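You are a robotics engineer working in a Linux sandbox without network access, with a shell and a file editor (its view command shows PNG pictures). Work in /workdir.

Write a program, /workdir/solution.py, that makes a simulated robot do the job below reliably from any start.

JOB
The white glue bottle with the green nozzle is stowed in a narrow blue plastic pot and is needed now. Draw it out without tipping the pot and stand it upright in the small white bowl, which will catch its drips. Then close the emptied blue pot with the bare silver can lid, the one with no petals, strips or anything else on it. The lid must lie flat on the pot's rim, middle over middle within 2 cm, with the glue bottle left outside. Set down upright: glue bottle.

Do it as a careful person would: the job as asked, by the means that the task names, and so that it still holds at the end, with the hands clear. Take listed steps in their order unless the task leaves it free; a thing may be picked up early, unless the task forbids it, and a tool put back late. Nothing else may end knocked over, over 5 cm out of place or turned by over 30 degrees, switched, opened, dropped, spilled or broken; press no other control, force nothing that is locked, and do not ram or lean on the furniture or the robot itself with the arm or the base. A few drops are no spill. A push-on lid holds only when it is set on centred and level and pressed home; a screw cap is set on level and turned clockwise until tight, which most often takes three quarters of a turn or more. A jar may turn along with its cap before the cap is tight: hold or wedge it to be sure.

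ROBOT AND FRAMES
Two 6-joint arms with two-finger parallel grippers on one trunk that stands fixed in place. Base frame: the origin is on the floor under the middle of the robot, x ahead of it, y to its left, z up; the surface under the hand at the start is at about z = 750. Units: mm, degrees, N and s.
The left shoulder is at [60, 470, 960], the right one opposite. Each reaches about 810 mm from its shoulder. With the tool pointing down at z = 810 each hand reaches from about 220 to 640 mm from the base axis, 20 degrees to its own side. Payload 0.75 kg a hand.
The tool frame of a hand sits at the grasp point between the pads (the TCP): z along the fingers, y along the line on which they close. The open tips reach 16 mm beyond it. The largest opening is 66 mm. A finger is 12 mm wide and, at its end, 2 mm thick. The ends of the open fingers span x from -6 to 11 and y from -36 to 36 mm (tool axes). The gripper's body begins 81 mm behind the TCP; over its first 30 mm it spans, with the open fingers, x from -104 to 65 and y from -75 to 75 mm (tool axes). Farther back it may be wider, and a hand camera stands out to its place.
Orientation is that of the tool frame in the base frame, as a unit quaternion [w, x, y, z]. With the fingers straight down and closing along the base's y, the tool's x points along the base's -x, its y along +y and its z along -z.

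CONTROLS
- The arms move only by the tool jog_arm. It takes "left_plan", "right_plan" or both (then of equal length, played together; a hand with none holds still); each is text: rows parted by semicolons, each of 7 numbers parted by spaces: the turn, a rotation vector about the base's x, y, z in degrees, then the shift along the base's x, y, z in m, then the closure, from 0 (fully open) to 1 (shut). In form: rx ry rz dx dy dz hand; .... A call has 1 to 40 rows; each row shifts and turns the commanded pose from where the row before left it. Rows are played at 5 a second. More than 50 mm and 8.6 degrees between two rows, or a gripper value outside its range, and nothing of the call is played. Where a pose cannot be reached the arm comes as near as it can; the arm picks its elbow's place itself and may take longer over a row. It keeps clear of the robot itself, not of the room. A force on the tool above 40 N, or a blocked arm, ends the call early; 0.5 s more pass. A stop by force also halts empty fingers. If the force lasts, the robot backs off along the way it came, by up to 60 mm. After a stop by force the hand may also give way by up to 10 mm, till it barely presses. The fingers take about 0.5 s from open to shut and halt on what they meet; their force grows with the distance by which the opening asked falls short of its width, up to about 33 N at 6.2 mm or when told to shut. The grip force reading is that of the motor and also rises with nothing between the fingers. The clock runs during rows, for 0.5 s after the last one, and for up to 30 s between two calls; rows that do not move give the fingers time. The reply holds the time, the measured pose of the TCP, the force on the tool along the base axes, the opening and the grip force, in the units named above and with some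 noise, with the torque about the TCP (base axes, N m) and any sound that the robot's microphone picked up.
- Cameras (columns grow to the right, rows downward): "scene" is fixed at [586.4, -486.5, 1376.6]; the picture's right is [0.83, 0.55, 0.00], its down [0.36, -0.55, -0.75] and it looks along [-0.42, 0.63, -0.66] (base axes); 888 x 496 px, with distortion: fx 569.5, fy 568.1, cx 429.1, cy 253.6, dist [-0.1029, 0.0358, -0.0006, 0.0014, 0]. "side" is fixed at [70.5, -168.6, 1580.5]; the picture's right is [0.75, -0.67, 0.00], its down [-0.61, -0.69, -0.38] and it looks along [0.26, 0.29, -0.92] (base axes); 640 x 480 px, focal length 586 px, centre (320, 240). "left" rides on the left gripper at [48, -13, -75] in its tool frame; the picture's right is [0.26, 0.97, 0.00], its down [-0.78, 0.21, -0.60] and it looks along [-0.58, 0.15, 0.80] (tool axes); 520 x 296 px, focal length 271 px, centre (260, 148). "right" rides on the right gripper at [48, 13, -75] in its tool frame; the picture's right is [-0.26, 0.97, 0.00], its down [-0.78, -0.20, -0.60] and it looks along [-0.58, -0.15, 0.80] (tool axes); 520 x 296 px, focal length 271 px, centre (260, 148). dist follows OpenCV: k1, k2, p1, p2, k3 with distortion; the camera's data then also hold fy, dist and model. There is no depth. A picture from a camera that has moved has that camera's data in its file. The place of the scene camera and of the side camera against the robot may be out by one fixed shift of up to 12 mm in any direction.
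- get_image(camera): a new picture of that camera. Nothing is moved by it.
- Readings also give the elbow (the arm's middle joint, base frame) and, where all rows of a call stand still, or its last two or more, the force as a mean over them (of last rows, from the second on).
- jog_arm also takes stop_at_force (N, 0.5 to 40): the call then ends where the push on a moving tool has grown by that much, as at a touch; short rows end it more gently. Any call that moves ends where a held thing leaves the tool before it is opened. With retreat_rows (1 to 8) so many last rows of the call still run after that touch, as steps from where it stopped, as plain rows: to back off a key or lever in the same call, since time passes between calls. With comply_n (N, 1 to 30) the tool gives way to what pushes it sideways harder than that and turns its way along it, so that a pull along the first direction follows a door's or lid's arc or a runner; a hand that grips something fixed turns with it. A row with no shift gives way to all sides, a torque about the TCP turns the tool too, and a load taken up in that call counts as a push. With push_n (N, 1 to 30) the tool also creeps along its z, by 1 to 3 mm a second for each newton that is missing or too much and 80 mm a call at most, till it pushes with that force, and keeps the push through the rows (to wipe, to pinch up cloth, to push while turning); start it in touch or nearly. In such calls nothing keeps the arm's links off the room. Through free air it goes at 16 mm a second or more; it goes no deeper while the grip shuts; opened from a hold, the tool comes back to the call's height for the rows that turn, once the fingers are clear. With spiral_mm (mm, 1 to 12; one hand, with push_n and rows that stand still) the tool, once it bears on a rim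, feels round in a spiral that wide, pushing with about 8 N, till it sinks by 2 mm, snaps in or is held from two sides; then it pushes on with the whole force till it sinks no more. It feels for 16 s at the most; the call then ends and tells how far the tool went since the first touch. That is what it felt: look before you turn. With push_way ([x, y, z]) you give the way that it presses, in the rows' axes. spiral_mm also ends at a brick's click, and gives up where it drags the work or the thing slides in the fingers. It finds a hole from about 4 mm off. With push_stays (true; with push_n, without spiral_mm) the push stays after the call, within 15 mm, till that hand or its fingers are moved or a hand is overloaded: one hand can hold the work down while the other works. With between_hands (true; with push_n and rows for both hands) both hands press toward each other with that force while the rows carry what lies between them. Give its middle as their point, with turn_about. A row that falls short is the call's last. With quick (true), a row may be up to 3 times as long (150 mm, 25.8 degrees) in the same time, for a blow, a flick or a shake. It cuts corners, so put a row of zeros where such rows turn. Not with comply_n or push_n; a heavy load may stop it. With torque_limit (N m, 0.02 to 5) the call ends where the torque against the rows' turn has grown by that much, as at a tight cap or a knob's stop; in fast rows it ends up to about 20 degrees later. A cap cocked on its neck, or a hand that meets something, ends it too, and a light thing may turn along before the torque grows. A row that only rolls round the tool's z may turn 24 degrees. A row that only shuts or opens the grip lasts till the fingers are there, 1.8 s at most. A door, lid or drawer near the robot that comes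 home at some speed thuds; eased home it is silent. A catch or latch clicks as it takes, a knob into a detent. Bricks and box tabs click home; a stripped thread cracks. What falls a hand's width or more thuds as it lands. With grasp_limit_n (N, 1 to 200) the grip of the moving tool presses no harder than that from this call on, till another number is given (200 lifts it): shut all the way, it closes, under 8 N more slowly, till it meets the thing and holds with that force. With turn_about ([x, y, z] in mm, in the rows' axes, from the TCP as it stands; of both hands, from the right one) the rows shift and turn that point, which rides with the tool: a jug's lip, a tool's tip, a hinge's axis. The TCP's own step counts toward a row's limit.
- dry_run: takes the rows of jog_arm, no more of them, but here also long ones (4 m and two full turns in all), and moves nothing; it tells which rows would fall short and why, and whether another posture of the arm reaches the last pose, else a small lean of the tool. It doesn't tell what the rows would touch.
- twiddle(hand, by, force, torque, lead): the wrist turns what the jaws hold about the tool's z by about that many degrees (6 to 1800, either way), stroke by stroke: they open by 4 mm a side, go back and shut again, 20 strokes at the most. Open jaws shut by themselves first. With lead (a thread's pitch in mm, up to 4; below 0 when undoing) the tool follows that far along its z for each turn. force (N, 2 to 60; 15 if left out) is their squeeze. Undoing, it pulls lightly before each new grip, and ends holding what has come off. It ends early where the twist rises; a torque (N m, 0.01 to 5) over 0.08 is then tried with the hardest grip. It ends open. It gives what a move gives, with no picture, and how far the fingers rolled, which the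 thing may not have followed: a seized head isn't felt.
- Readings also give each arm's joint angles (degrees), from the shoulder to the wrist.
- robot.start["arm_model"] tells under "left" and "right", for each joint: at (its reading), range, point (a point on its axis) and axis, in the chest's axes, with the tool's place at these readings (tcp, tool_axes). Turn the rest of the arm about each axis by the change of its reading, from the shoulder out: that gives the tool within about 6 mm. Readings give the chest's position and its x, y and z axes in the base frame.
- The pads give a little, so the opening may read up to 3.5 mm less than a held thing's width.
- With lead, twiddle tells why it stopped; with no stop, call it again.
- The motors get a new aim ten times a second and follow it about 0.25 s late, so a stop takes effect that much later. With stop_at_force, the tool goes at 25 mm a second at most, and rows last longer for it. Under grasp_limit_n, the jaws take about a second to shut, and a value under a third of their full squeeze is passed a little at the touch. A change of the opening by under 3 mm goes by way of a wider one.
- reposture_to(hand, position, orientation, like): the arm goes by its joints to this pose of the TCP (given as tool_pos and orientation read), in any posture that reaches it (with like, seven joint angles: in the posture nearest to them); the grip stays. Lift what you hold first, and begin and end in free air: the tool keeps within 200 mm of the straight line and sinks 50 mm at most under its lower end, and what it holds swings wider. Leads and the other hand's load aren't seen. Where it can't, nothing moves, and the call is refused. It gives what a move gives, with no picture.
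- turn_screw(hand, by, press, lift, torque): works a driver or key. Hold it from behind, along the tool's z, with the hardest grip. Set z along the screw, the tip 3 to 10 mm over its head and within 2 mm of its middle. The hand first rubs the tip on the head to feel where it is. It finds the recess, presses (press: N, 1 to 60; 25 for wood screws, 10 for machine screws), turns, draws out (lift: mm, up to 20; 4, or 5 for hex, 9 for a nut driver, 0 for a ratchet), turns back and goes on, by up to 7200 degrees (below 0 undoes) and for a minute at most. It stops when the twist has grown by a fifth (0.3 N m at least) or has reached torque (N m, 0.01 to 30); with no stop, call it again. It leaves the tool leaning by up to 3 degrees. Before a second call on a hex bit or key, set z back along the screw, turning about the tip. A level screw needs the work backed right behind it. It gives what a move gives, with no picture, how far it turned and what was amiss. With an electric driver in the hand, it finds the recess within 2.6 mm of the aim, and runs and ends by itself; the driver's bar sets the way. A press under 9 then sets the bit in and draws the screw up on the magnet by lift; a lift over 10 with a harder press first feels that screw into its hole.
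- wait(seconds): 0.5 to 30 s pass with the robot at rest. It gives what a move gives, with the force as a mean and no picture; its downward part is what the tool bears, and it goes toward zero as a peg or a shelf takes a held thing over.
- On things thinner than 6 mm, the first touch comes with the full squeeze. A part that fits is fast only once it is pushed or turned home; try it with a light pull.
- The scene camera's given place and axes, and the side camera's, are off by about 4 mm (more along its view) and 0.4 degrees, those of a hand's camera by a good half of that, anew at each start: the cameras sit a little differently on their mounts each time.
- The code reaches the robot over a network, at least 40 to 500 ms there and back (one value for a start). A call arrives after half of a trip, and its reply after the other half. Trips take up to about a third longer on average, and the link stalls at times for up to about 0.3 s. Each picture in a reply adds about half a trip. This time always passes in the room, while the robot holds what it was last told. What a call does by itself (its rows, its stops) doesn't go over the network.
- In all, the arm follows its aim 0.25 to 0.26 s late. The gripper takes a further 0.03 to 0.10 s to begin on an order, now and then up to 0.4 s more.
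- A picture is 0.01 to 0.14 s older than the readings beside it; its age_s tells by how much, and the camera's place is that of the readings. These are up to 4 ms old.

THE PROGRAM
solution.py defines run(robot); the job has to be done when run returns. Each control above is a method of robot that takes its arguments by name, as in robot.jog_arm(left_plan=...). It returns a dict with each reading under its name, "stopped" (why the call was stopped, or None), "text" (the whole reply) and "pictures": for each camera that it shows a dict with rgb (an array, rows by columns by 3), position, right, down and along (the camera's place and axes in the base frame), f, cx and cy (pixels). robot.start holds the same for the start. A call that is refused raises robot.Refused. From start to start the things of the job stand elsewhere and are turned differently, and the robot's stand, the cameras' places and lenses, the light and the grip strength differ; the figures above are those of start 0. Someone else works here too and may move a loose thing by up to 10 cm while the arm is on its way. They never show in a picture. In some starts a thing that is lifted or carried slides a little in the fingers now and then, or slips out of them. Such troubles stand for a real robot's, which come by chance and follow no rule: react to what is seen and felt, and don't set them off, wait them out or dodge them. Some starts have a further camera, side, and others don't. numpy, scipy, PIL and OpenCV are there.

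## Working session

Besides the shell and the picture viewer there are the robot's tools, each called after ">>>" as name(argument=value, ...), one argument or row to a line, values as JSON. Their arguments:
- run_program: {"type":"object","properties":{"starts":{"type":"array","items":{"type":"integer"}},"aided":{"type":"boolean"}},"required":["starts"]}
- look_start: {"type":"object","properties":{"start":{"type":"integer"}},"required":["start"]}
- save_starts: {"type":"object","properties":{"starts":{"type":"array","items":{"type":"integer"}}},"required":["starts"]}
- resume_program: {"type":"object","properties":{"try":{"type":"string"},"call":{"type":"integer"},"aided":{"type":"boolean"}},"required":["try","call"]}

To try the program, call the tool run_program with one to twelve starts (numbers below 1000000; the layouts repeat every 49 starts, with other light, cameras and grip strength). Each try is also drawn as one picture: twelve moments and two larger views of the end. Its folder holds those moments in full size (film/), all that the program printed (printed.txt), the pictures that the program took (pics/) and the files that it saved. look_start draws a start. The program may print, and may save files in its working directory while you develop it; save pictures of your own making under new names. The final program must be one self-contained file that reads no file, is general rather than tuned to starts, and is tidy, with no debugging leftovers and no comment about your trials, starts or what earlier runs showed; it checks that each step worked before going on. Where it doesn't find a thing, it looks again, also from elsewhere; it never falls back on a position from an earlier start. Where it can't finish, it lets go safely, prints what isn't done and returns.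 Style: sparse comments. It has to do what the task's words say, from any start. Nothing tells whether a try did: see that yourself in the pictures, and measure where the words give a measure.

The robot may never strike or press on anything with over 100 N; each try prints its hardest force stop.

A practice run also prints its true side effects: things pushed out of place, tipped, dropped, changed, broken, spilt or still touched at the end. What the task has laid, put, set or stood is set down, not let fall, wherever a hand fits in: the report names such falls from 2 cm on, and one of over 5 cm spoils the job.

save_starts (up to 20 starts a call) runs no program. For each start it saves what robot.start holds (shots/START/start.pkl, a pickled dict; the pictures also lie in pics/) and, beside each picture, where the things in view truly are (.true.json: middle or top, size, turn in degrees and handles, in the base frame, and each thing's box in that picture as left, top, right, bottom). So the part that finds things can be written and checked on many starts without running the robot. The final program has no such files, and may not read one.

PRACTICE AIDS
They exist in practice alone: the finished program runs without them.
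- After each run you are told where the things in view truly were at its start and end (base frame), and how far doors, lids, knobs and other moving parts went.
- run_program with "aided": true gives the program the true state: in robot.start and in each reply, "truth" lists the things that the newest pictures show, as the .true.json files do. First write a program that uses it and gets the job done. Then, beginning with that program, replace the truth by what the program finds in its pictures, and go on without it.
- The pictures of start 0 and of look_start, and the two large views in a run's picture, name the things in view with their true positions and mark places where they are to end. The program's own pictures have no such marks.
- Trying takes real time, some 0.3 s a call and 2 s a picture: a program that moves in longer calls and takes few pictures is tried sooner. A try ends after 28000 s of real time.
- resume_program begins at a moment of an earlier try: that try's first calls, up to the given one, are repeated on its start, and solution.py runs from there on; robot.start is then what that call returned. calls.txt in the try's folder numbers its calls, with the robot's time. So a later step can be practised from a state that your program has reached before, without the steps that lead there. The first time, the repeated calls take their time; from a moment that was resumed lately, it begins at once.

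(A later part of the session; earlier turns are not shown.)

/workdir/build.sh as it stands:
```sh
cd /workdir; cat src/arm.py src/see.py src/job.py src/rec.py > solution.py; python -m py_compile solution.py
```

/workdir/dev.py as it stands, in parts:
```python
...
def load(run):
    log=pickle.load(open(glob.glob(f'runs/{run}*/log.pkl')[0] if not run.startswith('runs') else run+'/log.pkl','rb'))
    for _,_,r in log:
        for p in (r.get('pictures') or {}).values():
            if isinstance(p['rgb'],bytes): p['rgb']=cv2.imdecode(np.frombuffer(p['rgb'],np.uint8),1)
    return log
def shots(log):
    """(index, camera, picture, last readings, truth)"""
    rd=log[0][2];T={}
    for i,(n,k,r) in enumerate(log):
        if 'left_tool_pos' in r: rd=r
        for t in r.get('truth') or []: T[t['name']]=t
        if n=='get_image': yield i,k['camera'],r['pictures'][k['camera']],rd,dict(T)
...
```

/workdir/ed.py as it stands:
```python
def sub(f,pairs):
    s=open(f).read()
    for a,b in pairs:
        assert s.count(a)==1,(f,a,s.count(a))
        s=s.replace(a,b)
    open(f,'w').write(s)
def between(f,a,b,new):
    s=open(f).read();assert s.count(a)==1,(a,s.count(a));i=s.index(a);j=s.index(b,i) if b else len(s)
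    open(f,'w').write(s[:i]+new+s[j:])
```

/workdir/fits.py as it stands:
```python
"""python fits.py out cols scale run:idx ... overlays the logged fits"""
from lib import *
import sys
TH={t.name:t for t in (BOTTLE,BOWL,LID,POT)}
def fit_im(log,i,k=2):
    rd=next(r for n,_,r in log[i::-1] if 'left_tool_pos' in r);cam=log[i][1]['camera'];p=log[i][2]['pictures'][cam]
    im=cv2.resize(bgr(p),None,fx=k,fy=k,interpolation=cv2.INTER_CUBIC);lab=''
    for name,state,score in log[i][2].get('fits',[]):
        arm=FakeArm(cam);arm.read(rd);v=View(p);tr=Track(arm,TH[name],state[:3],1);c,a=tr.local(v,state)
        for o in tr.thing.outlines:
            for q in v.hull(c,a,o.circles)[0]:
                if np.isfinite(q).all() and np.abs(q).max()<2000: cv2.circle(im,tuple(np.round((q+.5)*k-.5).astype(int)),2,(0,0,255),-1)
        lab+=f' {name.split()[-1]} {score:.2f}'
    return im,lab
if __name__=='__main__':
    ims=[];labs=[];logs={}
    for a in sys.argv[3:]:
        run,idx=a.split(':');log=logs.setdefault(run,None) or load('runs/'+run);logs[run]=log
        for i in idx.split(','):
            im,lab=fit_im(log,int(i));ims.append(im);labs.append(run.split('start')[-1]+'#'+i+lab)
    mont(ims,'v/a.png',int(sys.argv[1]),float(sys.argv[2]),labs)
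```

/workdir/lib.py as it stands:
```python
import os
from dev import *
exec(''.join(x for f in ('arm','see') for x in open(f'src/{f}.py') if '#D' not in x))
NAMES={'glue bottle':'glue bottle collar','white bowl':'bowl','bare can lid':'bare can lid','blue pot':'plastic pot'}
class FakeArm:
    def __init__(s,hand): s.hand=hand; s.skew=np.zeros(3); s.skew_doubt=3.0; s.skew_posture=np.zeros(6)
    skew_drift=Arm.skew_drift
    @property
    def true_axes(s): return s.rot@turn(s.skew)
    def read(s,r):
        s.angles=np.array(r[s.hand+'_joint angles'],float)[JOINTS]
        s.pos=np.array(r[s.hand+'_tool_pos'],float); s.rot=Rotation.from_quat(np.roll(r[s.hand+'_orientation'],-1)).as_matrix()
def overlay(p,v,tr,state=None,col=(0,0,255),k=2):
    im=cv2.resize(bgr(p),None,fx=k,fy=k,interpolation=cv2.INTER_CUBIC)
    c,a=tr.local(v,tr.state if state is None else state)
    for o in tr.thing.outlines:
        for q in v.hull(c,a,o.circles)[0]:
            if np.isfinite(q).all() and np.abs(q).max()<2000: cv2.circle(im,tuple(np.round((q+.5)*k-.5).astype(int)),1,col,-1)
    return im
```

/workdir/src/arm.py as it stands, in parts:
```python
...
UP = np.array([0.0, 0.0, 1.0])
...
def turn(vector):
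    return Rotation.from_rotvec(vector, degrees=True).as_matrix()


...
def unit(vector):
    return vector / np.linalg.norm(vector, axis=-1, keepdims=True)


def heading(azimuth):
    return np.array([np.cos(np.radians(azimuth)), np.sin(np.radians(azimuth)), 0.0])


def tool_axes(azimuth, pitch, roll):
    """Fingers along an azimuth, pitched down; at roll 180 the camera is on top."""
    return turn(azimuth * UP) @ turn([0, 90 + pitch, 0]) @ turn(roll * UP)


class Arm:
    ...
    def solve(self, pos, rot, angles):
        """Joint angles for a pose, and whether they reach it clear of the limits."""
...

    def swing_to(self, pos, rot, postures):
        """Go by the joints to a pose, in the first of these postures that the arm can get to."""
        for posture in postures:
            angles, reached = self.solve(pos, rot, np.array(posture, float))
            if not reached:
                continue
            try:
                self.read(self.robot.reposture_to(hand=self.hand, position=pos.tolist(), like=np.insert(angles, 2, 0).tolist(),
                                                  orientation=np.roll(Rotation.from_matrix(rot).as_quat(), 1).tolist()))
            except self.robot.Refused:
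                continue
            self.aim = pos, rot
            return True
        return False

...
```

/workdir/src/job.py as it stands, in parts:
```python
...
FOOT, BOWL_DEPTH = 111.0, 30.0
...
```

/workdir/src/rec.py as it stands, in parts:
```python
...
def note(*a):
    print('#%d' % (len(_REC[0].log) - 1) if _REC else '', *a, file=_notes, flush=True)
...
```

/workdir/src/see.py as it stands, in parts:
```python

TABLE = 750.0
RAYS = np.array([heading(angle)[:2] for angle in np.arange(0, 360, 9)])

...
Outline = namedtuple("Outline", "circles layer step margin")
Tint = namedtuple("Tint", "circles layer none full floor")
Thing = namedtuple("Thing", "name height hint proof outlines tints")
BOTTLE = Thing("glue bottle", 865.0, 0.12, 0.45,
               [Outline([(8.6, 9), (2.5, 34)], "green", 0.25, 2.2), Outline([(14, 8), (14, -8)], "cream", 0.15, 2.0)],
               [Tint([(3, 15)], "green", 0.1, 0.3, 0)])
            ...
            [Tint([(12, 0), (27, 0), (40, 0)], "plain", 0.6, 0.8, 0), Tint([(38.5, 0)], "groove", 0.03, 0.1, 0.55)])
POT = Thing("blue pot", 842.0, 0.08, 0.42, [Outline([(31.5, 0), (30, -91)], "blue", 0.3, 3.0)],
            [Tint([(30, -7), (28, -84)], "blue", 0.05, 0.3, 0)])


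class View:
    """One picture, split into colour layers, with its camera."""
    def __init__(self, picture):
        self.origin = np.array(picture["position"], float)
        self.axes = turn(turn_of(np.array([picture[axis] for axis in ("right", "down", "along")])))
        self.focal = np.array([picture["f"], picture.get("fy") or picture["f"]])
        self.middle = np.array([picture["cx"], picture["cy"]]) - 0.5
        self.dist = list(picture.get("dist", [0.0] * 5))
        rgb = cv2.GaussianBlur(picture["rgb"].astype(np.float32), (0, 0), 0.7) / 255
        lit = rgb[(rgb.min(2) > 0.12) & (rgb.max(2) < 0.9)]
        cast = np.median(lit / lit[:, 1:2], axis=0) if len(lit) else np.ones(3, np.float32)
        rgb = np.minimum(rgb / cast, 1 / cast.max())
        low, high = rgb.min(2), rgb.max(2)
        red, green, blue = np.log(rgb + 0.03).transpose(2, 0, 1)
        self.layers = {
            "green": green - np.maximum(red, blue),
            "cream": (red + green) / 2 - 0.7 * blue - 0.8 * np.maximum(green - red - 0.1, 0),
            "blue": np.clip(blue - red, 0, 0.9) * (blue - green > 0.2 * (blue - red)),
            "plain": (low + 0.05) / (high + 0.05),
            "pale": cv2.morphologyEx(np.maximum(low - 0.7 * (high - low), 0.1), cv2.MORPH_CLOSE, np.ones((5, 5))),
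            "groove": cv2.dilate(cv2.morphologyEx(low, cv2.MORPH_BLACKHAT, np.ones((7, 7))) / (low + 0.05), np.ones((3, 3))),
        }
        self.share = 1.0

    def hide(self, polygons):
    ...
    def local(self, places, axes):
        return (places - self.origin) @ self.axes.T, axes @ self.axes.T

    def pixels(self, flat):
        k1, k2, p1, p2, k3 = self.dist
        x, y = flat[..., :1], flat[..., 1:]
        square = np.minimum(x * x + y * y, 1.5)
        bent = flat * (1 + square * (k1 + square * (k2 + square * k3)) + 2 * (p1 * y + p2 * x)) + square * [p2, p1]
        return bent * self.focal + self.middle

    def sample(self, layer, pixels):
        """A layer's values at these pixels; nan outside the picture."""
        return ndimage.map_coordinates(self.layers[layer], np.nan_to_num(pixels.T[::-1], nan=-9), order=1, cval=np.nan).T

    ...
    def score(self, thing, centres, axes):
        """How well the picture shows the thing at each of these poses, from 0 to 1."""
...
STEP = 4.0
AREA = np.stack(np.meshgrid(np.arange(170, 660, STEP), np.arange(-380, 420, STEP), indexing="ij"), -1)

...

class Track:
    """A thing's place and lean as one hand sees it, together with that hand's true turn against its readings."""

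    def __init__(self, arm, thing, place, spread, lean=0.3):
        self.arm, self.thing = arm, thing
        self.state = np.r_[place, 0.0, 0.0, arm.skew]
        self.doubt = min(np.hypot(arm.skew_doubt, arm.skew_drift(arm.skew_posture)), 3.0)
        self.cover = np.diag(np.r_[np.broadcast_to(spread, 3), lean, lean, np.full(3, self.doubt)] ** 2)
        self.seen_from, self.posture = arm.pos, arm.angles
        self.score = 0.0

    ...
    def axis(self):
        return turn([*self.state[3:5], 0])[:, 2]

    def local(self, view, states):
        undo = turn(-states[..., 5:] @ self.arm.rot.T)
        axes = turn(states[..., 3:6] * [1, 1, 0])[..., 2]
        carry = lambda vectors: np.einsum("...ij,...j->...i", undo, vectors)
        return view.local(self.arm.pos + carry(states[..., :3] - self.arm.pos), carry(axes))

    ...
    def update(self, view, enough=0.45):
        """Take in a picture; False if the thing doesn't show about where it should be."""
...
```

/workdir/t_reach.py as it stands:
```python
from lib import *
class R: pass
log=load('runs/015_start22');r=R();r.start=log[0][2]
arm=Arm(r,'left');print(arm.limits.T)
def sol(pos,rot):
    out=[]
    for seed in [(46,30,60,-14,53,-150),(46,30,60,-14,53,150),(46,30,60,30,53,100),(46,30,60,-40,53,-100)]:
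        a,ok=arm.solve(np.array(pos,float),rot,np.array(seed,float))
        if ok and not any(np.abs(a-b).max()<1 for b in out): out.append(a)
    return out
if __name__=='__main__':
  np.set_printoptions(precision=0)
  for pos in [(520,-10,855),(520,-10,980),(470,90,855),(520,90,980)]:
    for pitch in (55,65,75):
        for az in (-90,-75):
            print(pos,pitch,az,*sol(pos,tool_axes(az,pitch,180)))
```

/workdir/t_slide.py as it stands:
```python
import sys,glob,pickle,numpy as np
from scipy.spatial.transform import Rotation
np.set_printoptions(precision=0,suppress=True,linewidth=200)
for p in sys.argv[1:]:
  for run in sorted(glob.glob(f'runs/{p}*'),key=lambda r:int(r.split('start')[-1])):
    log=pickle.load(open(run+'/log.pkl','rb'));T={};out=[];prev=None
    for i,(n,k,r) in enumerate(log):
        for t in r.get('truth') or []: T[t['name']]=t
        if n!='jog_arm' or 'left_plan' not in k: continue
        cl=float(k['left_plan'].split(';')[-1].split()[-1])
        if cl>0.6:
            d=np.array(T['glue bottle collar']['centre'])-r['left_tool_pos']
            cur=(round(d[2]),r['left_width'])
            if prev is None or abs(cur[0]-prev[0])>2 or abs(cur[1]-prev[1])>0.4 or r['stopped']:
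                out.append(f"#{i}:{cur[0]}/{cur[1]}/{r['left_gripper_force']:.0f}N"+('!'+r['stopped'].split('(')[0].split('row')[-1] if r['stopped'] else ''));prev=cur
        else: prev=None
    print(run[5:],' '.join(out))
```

>>> run_program(
  starts=[3,15,16,21,22],
  aided=true,
)

```text
start 3: the program ran to its end; ended at 143 s after 62 calls; force stops 0; side effects: none; picture: runs/016_start3/film.png
truly, at the start (base frame, mm): glue bottle middle [520.0, -10.0, 812.0], turned -90.0 degrees; bead bowl top [313.0, 139.0, 757.0], turned 110.0 degrees; bare can lid middle [430.0, -210.0, 836.0], turned -90.0 degrees; plastic pot middle [520.0, -10.0, 796.0], turned -90.0 degrees; bowl middle [313.0, 139.0, 769.0], turned 110.0 degrees; glue nozzle middle [520.0, -10.0, 883.0], turned to 180.0 degrees (shut 0.0, open 180.0); bead jar middle [430.0, -210.0, 792.0], turned -90.0 degrees; glue bottle collar middle [520.0, -10.0, 865.0], turned -90.0 degrees; hot glue stick middle [581.0, 338.0, 884.0], slid to 0.0 (shut 0.0, open 44.0); glue gun switch middle [620.0, 345.0, 907.0], slid to 0.0 (shut 0.0, open 12.0); paper rose middle [651.0, 70.0, 802.0], turned -90.0 degrees; glue gun middle [671.0, 354.0, 838.0], turned 10.0 degrees; paper scrap middle [674.0, 100.0, 790.0]; paper scrap middle [692.0, 75.0, 790.0]; battery pack middle [650.0, 350.0, 761.0], turned 10.0 degrees; tassel stand middle [722.0, 67.0, 838.0], turned -90.0 degrees
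truly, at the end (base frame, mm): glue bottle middle [315.0, 134.0, 815.0], turned -87.0 degrees; bead bowl top [315.0, 137.0, 757.0], turned 110.0 degrees; bare can lid middle [430.0, -210.0, 836.0], turned -90.0 degrees; plastic pot middle [520.0, -10.0, 796.0], turned -90.0 degrees; glue nozzle middle [315.0, 134.0, 886.0], turned to 180.0 degrees (shut 0.0, open 180.0); glue bottle collar middle [315.0, 134.0, 868.0], turned -87.0 degrees; bowl middle [315.0, 137.0, 769.0], turned 110.0 degrees; bead jar middle [430.0, -210.0, 792.0], turned -90.0 degrees; paper rose middle [651.0, 70.0, 802.0], turned -90.0 degrees; paper scrap middle [674.0, 100.0, 790.0]; glue gun middle [671.0, 354.0, 838.0], turned 10.0 degrees; paper sheet middle [620.0, -320.0, 751.0]; water bowl middle [340.0, 510.0, 778.0], turned -90.0 degrees; paper scrap middle [692.0, 75.0, 790.0]
truly, parts that move: glue nozzle turns from 0 (shut) to 180 (open) degrees: 180 at the start, 180 to 180 on the way, 180 at the end; hot glue stick slides from 0 (shut) to 44 (open) mm: 0 at the start, 0 to 0 on the way, 0 at the end; glue gun switch slides from 0 (shut) to 12 (open) mm: 0 at the start, 0 to 0 on the way, 0 at the end

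start 15: the program ran to its end; ended at 101 s after 48 calls; force stops 0; side effects: none; picture: runs/016_start15/film.png
truly, at the start (base frame, mm): glue bottle middle [470.0, 40.0, 812.0], turned -90.0 degrees; bead bowl top [227.0, 196.0, 757.0], turned -99.0 degrees; bare can lid middle [380.0, -160.0, 836.0], turned -90.0 degrees; plastic pot middle [470.0, 40.0, 796.0], turned -90.0 degrees; glue nozzle middle [470.0, 40.0, 883.0], turned to 180.0 degrees (shut 0.0, open 180.0); glue bottle collar middle [470.0, 40.0, 865.0], turned -90.0 degrees; bowl middle [227.0, 196.0, 769.0], turned -99.0 degrees; hot glue stick middle [531.0, 388.0, 884.0], slid to 0.0 (shut 0.0, open 44.0); glue gun switch middle [570.0, 395.0, 907.0], slid to 0.0 (shut 0.0, open 12.0); paper rose middle [601.0, 120.0, 802.0], turned -90.0 degrees; paper sheet middle [570.0, -270.0, 751.0]; paper scrap middle [624.0, 150.0, 790.0]; bead jar middle [380.0, -160.0, 792.0], turned -90.0 degrees; paper scrap middle [642.0, 125.0, 790.0]; glue gun middle [621.0, 404.0, 838.0], turned 10.0 degrees; tassel stand middle [672.0, 117.0, 838.0], turned -90.0 degrees
truly, at the end (base frame, mm): glue bottle middle [222.0, 191.0, 815.0], turned -93.0 degrees; bead bowl top [226.0, 193.0, 757.0], turned -99.0 degrees; bare can lid middle [380.0, -160.0, 836.0], turned -90.0 degrees; plastic pot middle [469.0, 41.0, 796.0], turned -90.0 degrees; glue nozzle middle [222.0, 191.0, 886.0], turned to 180.0 degrees (shut 0.0, open 180.0); glue bottle collar middle [222.0, 191.0, 868.0], turned -93.0 degrees; bowl middle [226.0, 193.0, 769.0], turned -99.0 degrees; bead jar middle [380.0, -160.0, 792.0], turned -90.0 degrees; hot glue stick middle [531.0, 388.0, 884.0], slid to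 0.0 (shut 0.0, open 44.0); glue gun switch middle [570.0, 395.0, 907.0], slid to 0.0 (shut 0.0, open 12.0); paper sheet middle [570.0, -270.0, 751.0]; paper rose middle [601.0, 120.0, 802.0], turned -90.0 degrees; water bowl middle [290.0, 560.0, 778.0], turned -90.0 degrees; glue gun middle [621.0, 404.0, 838.0], turned 10.0 degrees; paper scrap middle [624.0, 150.0, 790.0]
truly, parts that move: glue nozzle turns from 0 (shut) to 180 (open) degrees: 180 at the start, 180 to 180 on the way, 180 at the end; hot glue stick slides from 0 (shut) to 44 (open) mm: 0 at the start, 0 to 0 on the way, 0 at the end; glue gun switch slides from 0 (shut) to 12 (open) mm: 0 at the start, 0 to 0 on the way, 0 at the end; glue gun trigger slides from 0 (shut) to 10 (open) mm: -0 at the start, -0 to -0 on the way, -0 at the end

start 16: the program ran to its end; ended at 95 s after 46 calls; force stops 0; side effects: paper pot tipped; paper pot was pushed out of place; picture: runs/016_start16/film.png
truly, at the start (base frame, mm): glue bottle middle [470.0, -10.0, 812.0], turned -90.0 degrees; bead bowl top [273.0, -5.0, 757.0], turned -116.0 degrees; bare can lid middle [380.0, -210.0, 836.0], turned -90.0 degrees; plastic pot middle [470.0, -10.0, 796.0], turned -90.0 degrees; glue nozzle middle [470.0, -10.0, 883.0], turned to 180.0 degrees (shut 0.0, open 180.0); glue bottle collar middle [470.0, -10.0, 865.0], turned -90.0 degrees; bowl middle [273.0, -5.0, 769.0], turned -116.0 degrees; bead jar middle [380.0, -210.0, 792.0], turned -90.0 degrees; hot glue stick middle [531.0, 338.0, 884.0], slid to 0.0 (shut 0.0, open 44.0); paper rose middle [601.0, 70.0, 802.0], turned -90.0 degrees; glue gun switch middle [571.0, 345.0, 907.0], slid to 0.0 (shut 0.0, open 12.0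); paper scrap middle [624.0, 100.0, 790.0]; paper scrap middle [642.0, 75.0, 790.0]; tassel stand middle [672.0, 67.0, 838.0], turned -90.0 degrees; glue gun middle [621.0, 354.0, 838.0], turned 10.0 degrees; wiping cloth middle [649.0, 153.0, 751.0]
truly, at the end (base frame, mm): glue bottle middle [266.0, -9.0, 815.0], turned -97.0 degrees; bead bowl top [272.0, -7.0, 757.0], turned -116.0 degrees; bare can lid middle [380.0, -210.0, 836.0], turned -90.0 degrees; plastic pot middle [402.0, -6.0, 781.0], turned -90.0 degrees; glue nozzle middle [266.0, -9.0, 886.0], turned to 180.0 degrees (shut 0.0, open 180.0); glue bottle collar middle [266.0, -9.0, 868.0], turned -97.0 degrees; bowl middle [272.0, -7.0, 769.0], turned -116.0 degrees; bead jar middle [380.0, -210.0, 792.0], turned -90.0 degrees; paper rose middle [601.0, 70.0, 802.0], turned -90.0 degrees; paper sheet middle [570.0, -320.0, 751.0]; paper sheet middle [583.0, -149.0, 750.0]; paper scrap middle [624.0, 100.0, 790.0]; paper scrap middle [642.0, 75.0, 790.0]; tassel stand middle [672.0, 67.0, 838.0], turned -90.0 degrees; paper rose middle [666.0, -54.0, 801.0], turned -90.0 degrees; hot glue stick middle [531.0, 338.0, 884.0], slid to 0.0 (shut 0.0, open 44.0)
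truly, parts that move: glue nozzle turns from 0 (shut) to 180 (open) degrees: 180 at the start, 180 to 180 on the way, 180 at the end; hot glue stick slides from 0 (shut) to 44 (open) mm: 0 at the start, 0 to 0 on the way, 0 at the end; glue gun switch slides from 0 (shut) to 12 (open) mm: 0 at the start, 0 to 0 on the way, 0 at the end

start 21: the program ran to its end; ended at 110 s after 54 calls; force stops 0; side effects: none; picture: runs/016_start21/film.png
truly, at the start (base frame, mm): glue bottle middle [470.0, 90.0, 812.0], turned -90.0 degrees; bead bowl top [259.0, 144.0, 757.0], turned -62.0 degrees; bare can lid middle [380.0, -110.0, 836.0], turned -90.0 degrees; plastic pot middle [470.0, 90.0, 796.0], turned -90.0 degrees; glue nozzle middle [470.0, 90.0, 883.0], turned to 180.0 degrees (shut 0.0, open 180.0); bead jar middle [380.0, -110.0, 792.0], turned -90.0 degrees; glue bottle collar middle [470.0, 90.0, 865.0], turned -90.0 degrees; bowl middle [259.0, 144.0, 769.0], turned -62.0 degrees; paper rose middle [601.0, 170.0, 802.0], turned -90.0 degrees; glue gun middle [621.0, 454.0, 838.0], turned 10.0 degrees; paper scrap middle [624.0, 200.0, 790.0]; paper sheet middle [583.0, -49.0, 750.0]; paper scrap middle [642.0, 175.0, 790.0]; tassel stand middle [672.0, 167.0, 838.0], turned -90.0 degrees; paper sheet middle [570.0, -220.0, 751.0]; can lid with two petals middle [660.0, -119.0, 791.0], turned -90.0 degrees
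truly, at the end (base frame, mm): glue bottle middle [258.0, 141.0, 815.0], turned -96.0 degrees; bead bowl top [259.0, 144.0, 757.0], turned -62.0 degrees; bare can lid middle [380.0, -110.0, 836.0], turned -90.0 degrees; plastic pot middle [470.0, 90.0, 796.0], turned -90.0 degrees; glue nozzle middle [258.0, 141.0, 886.0], turned to 180.0 degrees (shut 0.0, open 180.0); glue bottle collar middle [258.0, 141.0, 868.0], turned -96.0 degrees; bowl middle [259.0, 144.0, 769.0], turned -62.0 degrees; bead jar middle [380.0, -110.0, 792.0], turned -90.0 degrees; paper rose middle [601.0, 170.0, 802.0], turned -90.0 degrees; paper sheet middle [570.0, -220.0, 751.0]; paper scrap middle [642.0, 175.0, 790.0]; paper sheet middle [583.0, -49.0, 750.0]; tassel stand middle [672.0, 167.0, 838.0], turned -90.0 degrees
truly, parts that move: glue nozzle turns from 0 (shut) to 180 (open) degrees: 180 at the start, 180 to 180 on the way, 180 at the end

start 22: the program ran to its end; ended at 103 s after 54 calls; force stops 0; side effects: none; picture: runs/016_start22/film.png
truly, at the start (base frame, mm): glue bottle middle [520.0, -10.0, 812.0], turned -90.0 degrees; bead bowl top [263.0, 75.0, 757.0], turned -53.0 degrees; bare can lid middle [430.0, -210.0, 836.0], turned -90.0 degrees; plastic pot middle [520.0, -10.0, 796.0], turned -90.0 degrees; glue nozzle middle [520.0, -10.0, 883.0], turned to 180.0 degrees (shut 0.0, open 180.0); bowl middle [263.0, 75.0, 769.0], turned -53.0 degrees; glue bottle collar middle [520.0, -10.0, 865.0], turned -90.0 degrees; bead jar middle [430.0, -210.0, 792.0], turned -90.0 degrees; hot glue stick middle [581.0, 338.0, 884.0], slid to 0.0 (shut 0.0, open 44.0); glue gun switch middle [621.0, 345.0, 907.0], slid to 0.0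 (shut 0.0, open 12.0); paper rose middle [651.0, 70.0, 802.0], turned -90.0 degrees; paper scrap middle [674.0, 100.0, 790.0]; paper scrap middle [692.0, 75.0, 790.0]; glue gun middle [671.0, 354.0, 838.0], turned 10.0 degrees; tassel stand middle [722.0, 67.0, 838.0], turned -90.0 degrees; paper sheet middle [633.0, -149.0, 750.0]
truly, at the end (base frame, mm): glue bottle middle [264.0, 73.0, 815.0], turned -105.0 degrees; bead bowl top [263.0, 75.0, 757.0], turned -52.0 degrees; bare can lid middle [430.0, -210.0, 836.0], turned -90.0 degrees; plastic pot middle [520.0, -10.0, 796.0], turned -90.0 degrees; glue nozzle middle [263.0, 73.0, 886.0], turned to 180.0 degrees (shut 0.0, open 180.0); glue bottle collar middle [264.0, 73.0, 868.0], turned -105.0 degrees; bowl middle [263.0, 75.0, 769.0], turned -52.0 degrees; bead jar middle [430.0, -210.0, 792.0], turned -90.0 degrees; hot glue stick middle [581.0, 338.0, 884.0], slid to 0.0 (shut 0.0, open 44.0); paper sheet middle [620.0, -320.0, 751.0]; paper rose middle [651.0, 70.0, 802.0], turned -90.0 degrees
truly, parts that move: glue nozzle turns from 0 (shut) to 180 (open) degrees: 180 at the start, 180 to 180 on the way, 180 at the end; hot glue stick slides from 0 (shut) to 44 (open) mm: 0 at the start, 0 to 0 on the way, 0 at the end; glue gun switch slides from 0 (shut) to 12 (open) mm: 0 at the start, 0 to 0 on the way, 0 at the end
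```

```bash
cd /workdir && python t_slide.py 016; python rep.py 016; sed -n 8,60p runs/016_start16/notes.txt | cut -c1-130; python fits.py 3 0.6 016_start21:$(grep "see left" runs/016_start21/notes.txt | cut -d' ' -f1 | tr -d '#' | sed -n 4,9p | paste -sd,)
```

```text
016_start3 #33:12/26.6/14N #36:11/25.9/13N
016_start15 #29:4/26.9/20N #30:-15/26.8/20N #34:-12/26.8/20N
016_start16 #29:13/26.8/20N #30:-17/26.7/20N
016_start21 #29:3/26.8/13N #30:3/26.2/12N #31:2/25.7/11N
016_start22 #29:14/26.5/17N
  3 t1 foot(-1,-4) END bot(0,-3,46)t0 lid(-90,-200,40)t0 | lbowl.80 lbottle.56
 15 t1 foot(-4,-2) END bot(-4,-2,46)t0 lid(-89,-201,40)t0 | lbowl.89 lbottle.51
 16 t1 foot(-6,-3) END bot(-6,-2,46)t0 lid(-22,-204,55)t0 pot:70mm,0deg,t90 | lbowl.84 lbottle.56
 21 t1 foot(0,-4) END bot(-1,-3,46)t0 lid(-90,-200,40)t0 | lbowl.82 lbottle.50
 22 t1 foot(2,-3) END bot(1,-2,46)t0 lid(-90,-200,40)t0 | lbowl.88 lbottle.52
#6 survey white bowl [ 362. -208.  787.] 0.31
#8   see left white bowl 0.87 [268.9 -12.5 789.2   0.    0.    0.2   0.    0.2] way 0
#10   see left white bowl 0.91 [273.6  -8.  788.6   0.    0.    0.9  -1.1   0.8] way 63
#10   miss [-5.7 -5.8 -0.3]
#14   see left glue bottle 0.65 [464.  -12.8 856.1  -0.   -0.   -0.8  -1.3  -0.4] way 0
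#17   see left glue bottle 0.62 [469.1 -12.  860.6   0.   -0.    0.4  -1.2   1. ] way 74
#17   miss [-6.9  0.1 -5.1]
#19   see left glue bottle 0.70 [468.  -12.8 861.1   0.   -0.1  -0.7  -0.6   1. ] way 7
#19   miss [ 0.4  1.6 -1.3]
#21   see left glue bottle 0.75 [468.2 -12.3 861.9   0.1  -0.1  -1.5  -0.2   0.9] way 37
#21   miss [-1.1  0.3 -2. ]
#25   see left glue bottle 0.74 [468.6 -11.3 862.5   0.1  -0.1  -1.5  -0.7   0.7] way 20
#25   miss [-1.3 -2.4  2.5]
#27   see left glue bottle 0.77 [468.5 -11.5 862.7   0.1  -0.1  -1.6  -0.6   0.7] way 5
#27   miss [ 0.7  0.2 -1. ]
#27 grip [-52.3  -0.2  89. ]
#29 gripped 26.8
#30       TRUE glue bottle [467.0, -7.0, 892.0] tilt 1 yaw -81.0
#30       TRUE plastic pot [468.0, -9.0, 796.0] tilt 0 yaw -90.0
#30 lifted 26.7
#31       TRUE glue bottle [270.0, -5.0, 888.0] tilt 0 yaw -97.0
#31       TRUE plastic pot [402.0, -6.0, 781.0] tilt 90 yaw -90.0
#32       TRUE glue bottle [270.0, -6.0, 841.0] tilt 0 yaw -97.0
#34       TRUE glue bottle [271.0, -8.0, 843.0] tilt 1 yaw -97.0
#35   see left white bowl 0.65 [270.4  -8.1 788.2  -0.    0.   -1.   -0.8   1.1] way 46
#35   miss [3.5 0.7 0. ]
#36       TRUE glue bottle [267.0, -9.0, 815.0] tilt 1 yaw -97.0
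#36       TRUE bowl [272.0, -7.0, 769.0] tilt 0 yaw -116.0
#37   see left white bowl 0.95 [269.4 -10.1 788.1  -0.    0.   -1.   -0.4   0.8] way 29
#37   miss [-0.3 -0.2  1.4]
#39 down [-0.2 -2.4 -6.7]
#45   see left glue bottle 0.56 [259.4 -14.7 858.9   0.   -0.   -1.5   0.1   0.5] way 0
#46   see left white bowl 0.84 [262.  -14.4 784.7  -0.    0.   -1.7   0.    0.4] way 0
#46 stands True [-2.7 -0.4 74.3]
```

View /workdir/v/a.png

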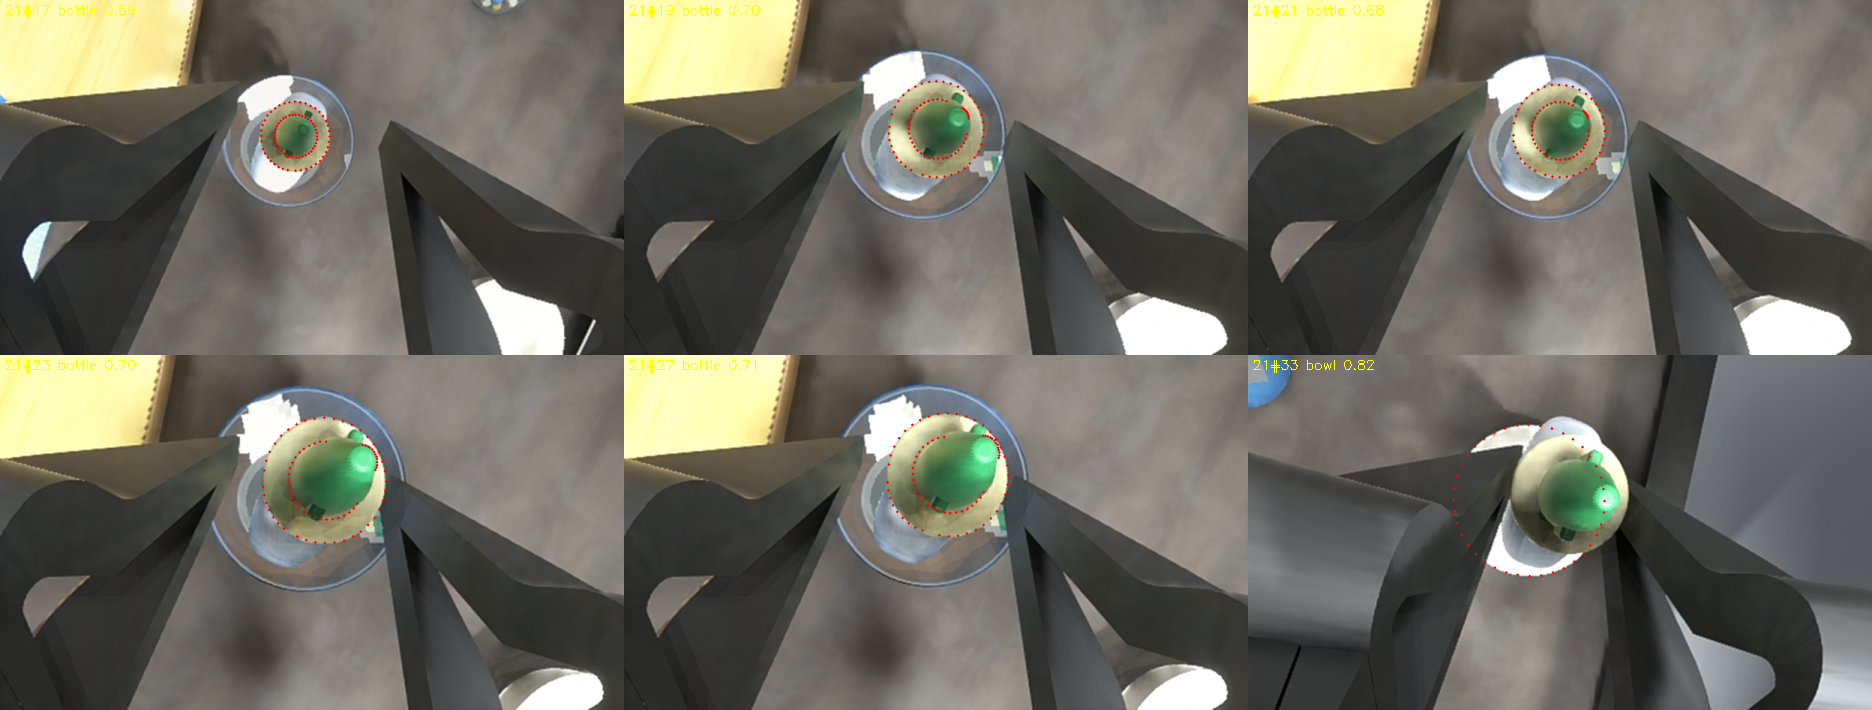

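```bash
cd /workdir && python - <<'EOF'
from t_reach import *
np.set_printoptions(precision=0)
S=np.array([60,470,0.])
for z in (990,1040):
  for pitch,aside in ((55,-31),(50,-26),(45,-22),(40,-18),(35,-14),(30,-12)):
    ok=[d for d in range(200,860,10) if arm.solve(S+d*heading(-46)+z*UP,tool_axes(-46+aside,pitch,180),np.array((40,35,60,25,55,130.)))[1]]
    print(z,pitch,aside,ok[0],ok[-1])
import time;t=time.time()
for _ in range(20): arm.solve(np.array([400,60,900.]),tool_axes(-70,55,180),np.array((40,35,60,25,55,130.)))
print((time.time()-t)/20)
EOF
python fits.py 3 0.6 015_start18:63,71,87 015_start19:$(grep "see left blue" runs/015_start19/notes.txt | cut -d' ' -f1 | tr -d '#' | sed -n 3,5p | paste -sd,)
```

```text
[[-175. -104.    2. -175. -105. -175.]
 [ 175.   70.  178.  175.  126.  175.]]
990 55 -31 200 670
990 50 -26 200 690
990 45 -22 200 710
990 40 -18 200 720
990 35 -14 200 740
990 30 -12 200 760
1040 55 -31 200 650
1040 50 -26 200 670
1040 45 -22 200 690
1040 40 -18 200 710
1040 35 -14 200 730
1040 30 -12 200 740
0.003243541717529297
```

View /workdir/v/a.png

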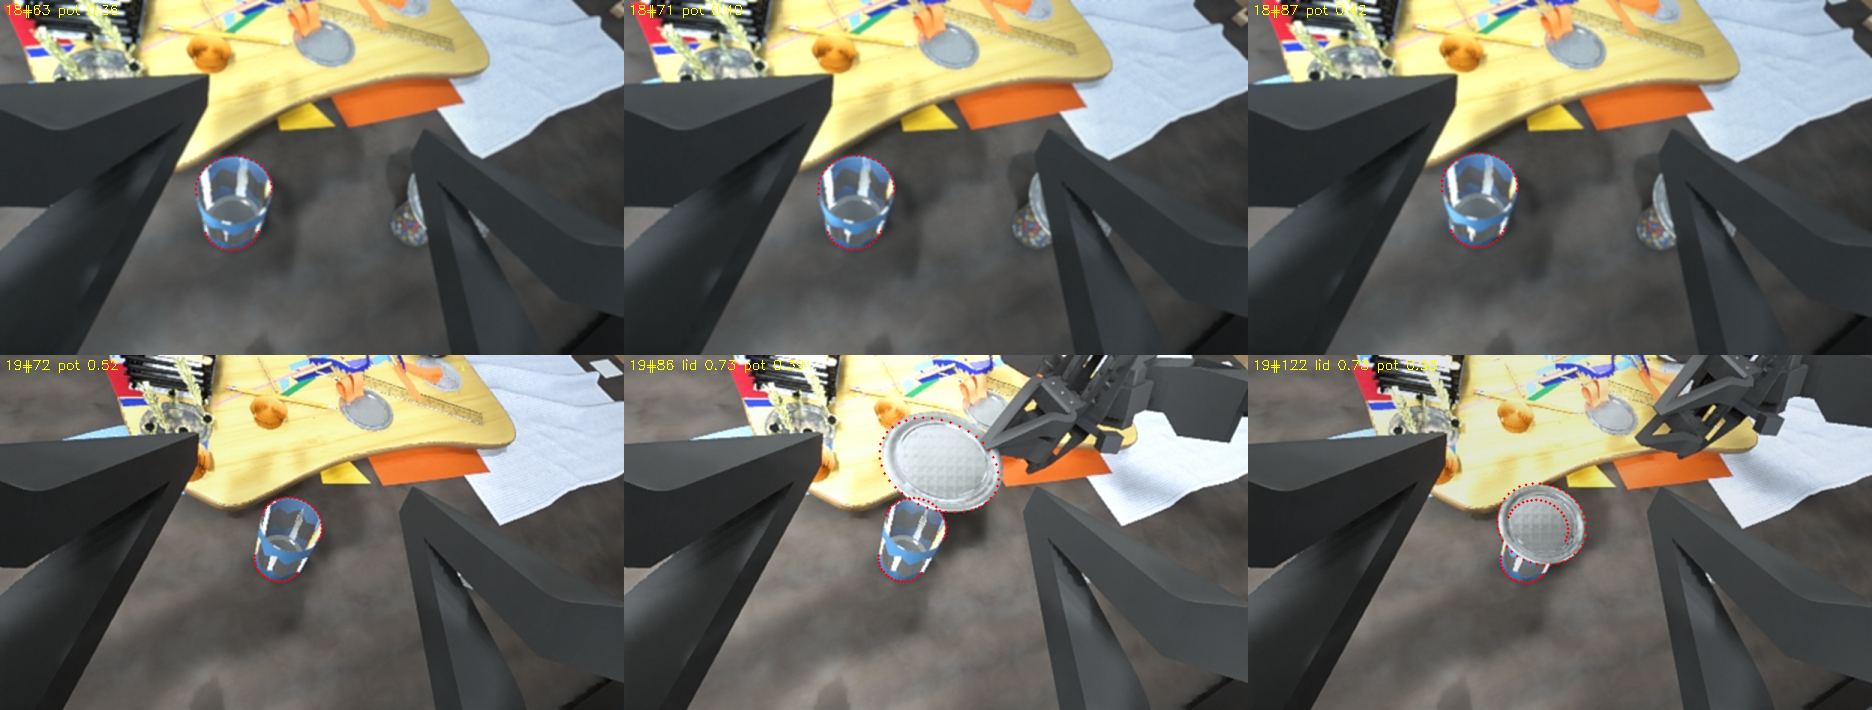

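```bash
cd /workdir && cat > t_pot2.py <<'EOF'
from lib import *
import sys
rng=np.random.default_rng(1)
V={'old':POT,
 'glass':POT._replace(outlines=[Outline([(31.5, 0), (30, -91)], "glass", 0.25, 3.0)]),
 'glass2':POT._replace(outlines=[Outline([(31.5, 0), (30, -91)], "glass", 0.25, 3.0)],tints=[Tint([(30, -7), (28, -84)], "blue", 0.05, 0.2, 0)]),
 'old2':POT._replace(outlines=[Outline([(31.5, 0), (30, -91)], "blue", 0.2, 3.0)],tints=[Tint([(30, -7), (28, -84)], "blue", 0.05, 0.2, 0)])}
res={k:[[],[],[]] for k in V}
for run in sys.argv[1:]:
  for r in glob.glob(f'runs/{run}*'):
    log=load(r);n=0
    for i,c,p,rd,T in shots(log):
        f=[x for x in log[i][2].get('fits',[]) if x[0]=='blue pot']
        if not f or len(log[i][2]['fits'])>1: continue
        n+=1
        if n not in(1,3): continue
        v=View(p);v.layers['glass']=v.layers['blue']+np.clip(v.layers['pale']-0.3,0,0.3)
        arm=FakeArm('left');arm.read(rd)
        offs=[rng.uniform(90,160)*heading(a) for a in rng.uniform(0,360,3)]
        for k,th in V.items():
            for j,o in enumerate([rng.normal(size=3)*5]+offs):
                arm.skew=np.zeros(3);arm.skew_doubt=3
                t=Track(arm,th,f[0][1][:3]+o,[20,20,8]);t.update(v,0.0)
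                s=np.r_[t.place,0,0,t.state[5:]];px=lambda s:(lambda l:v.pixels(l[:2]/l[2]))(t.local(v,s)[0])
                d=np.linalg.norm(px(t.state)-px(f[0][1]))
                res[k][0 if d<6 else 1].append(t.score)
                if j==0: res[k][2].append(d)
for k,(a,b,d) in res.items(): print(k,'true',np.round(np.percentile(a,[0,10,50,100]),2).tolist(),'false',np.round(sorted(b)[-5:],2).tolist(),'px',np.round(np.percentile(d,[50,90,100]),1))
EOF
time python t_pot2.py 015 014
```

```text
old true [0.44, 0.52, 0.64, 0.8] false [0.0, 0.0, 0.52, 0.59, 0.6] px [0.3 0.7 0.8]
glass true [0.49, 0.58, 0.71, 0.85] false [0.0, 0.12, 0.55, 0.59, 0.64] px [0.4 0.6 0.7]
glass2 true [0.53, 0.61, 0.74, 0.87] false [0.05, 0.1, 0.12, 0.59, 0.67] px [0.4 0.7 0.8]
old2 true [0.5, 0.61, 0.72, 0.86] false [0.65, 0.66, 0.7, 0.73, 0.73] px [0.4 0.7 0.9]
real	3m31.628s
user	4m26.526s
sys	0m3.949s
```

```bash
cd /workdir && python - <<'EOF'
from ed import *
sub('t_pot2.py',[("res={k:","V={'glass2':V['glass2']}\nres={k:"),("                if j==0:","                if d>=6 and t.score>0.25: print(r,i,j,o,t.state-f[0][1],d,t.score)\n                if j==0:")])
EOF
python t_pot2.py 015 014
```

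```text
runs/015_start4 64 2 [  69.  -115.7    0. ] [ 65.6 -79.6 -46.8  -0.   -0.   -5.2   7.2  -3.2] 9.96789619756582 0.6219492103391531
glass2 true [0.52, 0.63, 0.75, 0.87] false [0.03, 0.05, 0.14, 0.17, 0.62] px [0.3 0.6 0.8]
```

```bash
cd /workdir && python - <<'EOF'
from ed import *
sub('src/arm.py',[
('''def tool_axes(azimuth, pitch, roll):
    """Fingers along an azimuth, pitched down; at roll 180 the camera is on top."""
    return turn(azimuth * UP) @ turn([0, 90 + pitch, 0]) @ turn(roll * UP)
''','''def bearing(vector):
    return np.degrees(np.arctan2(vector[1], vector[0]))


def lean_of(axis):
    return np.degrees(np.arccos(np.clip(axis[2], -1, 1)))


def leaning(azimuth, lean):
    return turn(azimuth * UP) @ turn([0, lean, 0])


def tool_axes(azimuth, pitch, roll):
    """Fingers along an azimuth, pitched down; at roll 180 the camera is on top."""
    return leaning(azimuth, 90 + pitch) @ turn(roll * UP)
'''),
('''    def swing_to(self''','''    def follows(self, poses, angles):
        """Whether the arm can go on from a posture through these poses without a jump."""
        for pos, rot in poses:
            before, (angles, reached) = angles, self.solve(pos, rot, angles)
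            if not reached or np.abs(angles - before).max() > 50:
                return False
        return True

    def swing_to(self'''),
])
sub('src/see.py',[
("TABLE = 750.0\n","TABLE, FOOT = 750.0, 111.0\n"),
('''POT = Thing("blue pot", 842.0, 0.08, 0.42, [Outline([(31.5, 0), (30, -91)], "blue", 0.3, 3.0)],
            [Tint([(30, -7), (28, -84)], "blue", 0.05, 0.3, 0)])
''','''POT = Thing("blue pot", 842.0, 0.08, 0.35, [Outline([(31.5, 0), (30, -91)], "glassy", 0.25, 3.0)],
            [Tint([(30, -7), (28, -84)], "blue", 0.05, 0.2, 0)])
FALLEN = BOTTLE._replace(hint=0.2, proof=0.4, tints=[*BOTTLE.tints, Tint([(4, -20), (4, -30), (4, -104)], "pale", 0.2, 0.4, 0.3)])
'''),
('''        self.share = 1.0
''','''        self.layers["glassy"] = self.layers["blue"] + np.clip(self.layers["pale"] - 0.3, 0, 0.3)
        self.share = 1.0
'''),
('''    def sample(self, layer''','''    def green_spots(self):
        """Rays to the middles of the picture's green patches."""
        _, _, sizes, middles = cv2.connectedComponentsWithStats((self.layers["green"] > 0.2).astype(np.uint8))
        for pixel in middles[1:][sizes[1:, cv2.CC_STAT_AREA] >= 15]:
            flat = (pixel - self.middle) / self.focal
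            for _ in range(4):
                flat = flat + (pixel - self.pixels(flat)) / self.focal
            yield np.r_[flat, 1] @ self.axes

    def sample(self, layer'''),
('''class Track:
''','''def bottle_poses(views):
    """Collar and axis of a bottle resting anyhow, for each green patch that may be its nozzle; best first."""
    ways = product(range(0, 360, 12), range(0, 110, 15), (0, 15, 35))
    axes, raised = map(np.array, zip(*[(leaning(azimuth, lean)[:, 2], raised) for azimuth, lean, raised in ways]))
    nozzle = TABLE + raised + np.maximum(FOOT * axes[:, 2], 0) + 14 * np.hypot(*axes.T[:2]) + 19 * axes[:, 2]
    found = []
    for view in views:
        for ray in view.green_spots():
            collars = view.origin + np.outer((nozzle - view.origin[2]) / ray[2], ray) - 19 * axes
            scores = view.score(FALLEN, *view.local(collars, axes)) - 0.002 * raised
            best = scores.argmax()
            if scores[best] > FALLEN.hint and (AREA[0, 0] < collars[best, :2]).all() and (collars[best, :2] < AREA[-1, -1]).all():
                found.append((scores[best], collars[best], axes[best]))
                note("pose", "%.2f" % scores[best], collars[best], axes[best] * 100)  #D
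    return [pose[1:] for pose in sorted(found, key=lambda pose: -pose[0])]


class Track:
'''),
('''spread, lean=0.3):
        self.arm, self.thing = arm, thing
''','''spread, lean=0.3, axis=UP):
        self.arm, self.thing, self.frame = arm, thing, leaning(bearing(axis), lean_of(axis))
'''),
("        return turn([*self.state[3:5], 0])[:, 2]","        return self.frame @ turn([*self.state[3:5], 0])[:, 2]"),
("axes = turn(states[..., 3:6] * [1, 1, 0])[..., 2]","axes = turn(states[..., 3:6] * [1, 1, 0])[..., 2] @ self.frame.T"),
("np.arange(170, 660, STEP)","np.arange(150, 660, STEP)"),
])
EOF
cat > t_fall.py <<'EOF'
from lib import *
import time
log=load('runs/015_start22')
for i,c,p,rd,T in shots(log):
    if i<33 and i not in (4,5,6,14): continue
    t=time.time();v=View(p);ps=bottle_poses([v]);col=np.array(T['glue bottle collar']['centre']);ax=unit(col-np.array(T['glue bottle']['centre']))
    s=''
    if ps and c=='left':
        arm=FakeArm('left');arm.read(rd);tr=Track(arm,FALLEN,ps[0][0],[6,6,10],8,ps[0][1]);tr.update(v,0);s=f'{tr.score:.2f} {tr.place-col} {100*(tr.axis-ax)}'
    print(i,c,len(list(v.green_spots())),'%.1fs'%(time.time()-t),[(str(a-col),int(lean_of(b)),int(bearing(b))) for a,b in ps[:2]],s)
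print(col,lean_of(ax),bearing(ax))
EOF
python t_fall.py
```

```text
4 scene 1 0.4s [('[-9.4 -0.3 -4.2]', 15, 12)] 
5 side 2 0.4s [('[ 6.9  4.9 -4.2]', 15, -168)] 
6 left 0 0.1s [] 
14 left 1 1.4s [('[  0.9 -11.6  -4.2]', 15, 119)] 0.51 [  0.2 -11.8 -11.7] [-12.9  11.   -1.5]
33 left 0 0.1s [] 
35 scene 1 0.4s [('[ 3.6 11.2 28.3]', 75, -96)] 
36 side 2 0.4s [('[ 2.  -2.2 15. ]', 89, -108)] 
37 left 0 0.1s [] 
39 scene 1 0.4s [('[-9.3 -4.7  0. ]', 89, -108)] 
40 side 2 0.3s [('[1.2 0.1 0. ]', 89, -108)] 
41 left 1 0.2s [] 
43 scene 1 0.4s [('[ 3.2 10.9 28.3]', 75, -96)] 
44 side 2 0.4s [('[ 4.8 -1.7  0. ]', 89, -120)] 
45 left 1 1.2s [('[ -8.4 -21.7   0. ]', 89, -108)] 0.70 [ -8.3 -21.5   5.1] [ 6.4 -1.9 -1.4]
47 scene 1 0.4s [('[-9.4 -4.8  0. ]', 89, -108)] 
48 side 2 0.4s [('[ 1.8 -2.4 15. ]', 89, -108)] 
49 left 0 0.1s [] 
[ 315. -101.  764.] 90.0 -108.77803322244554
```

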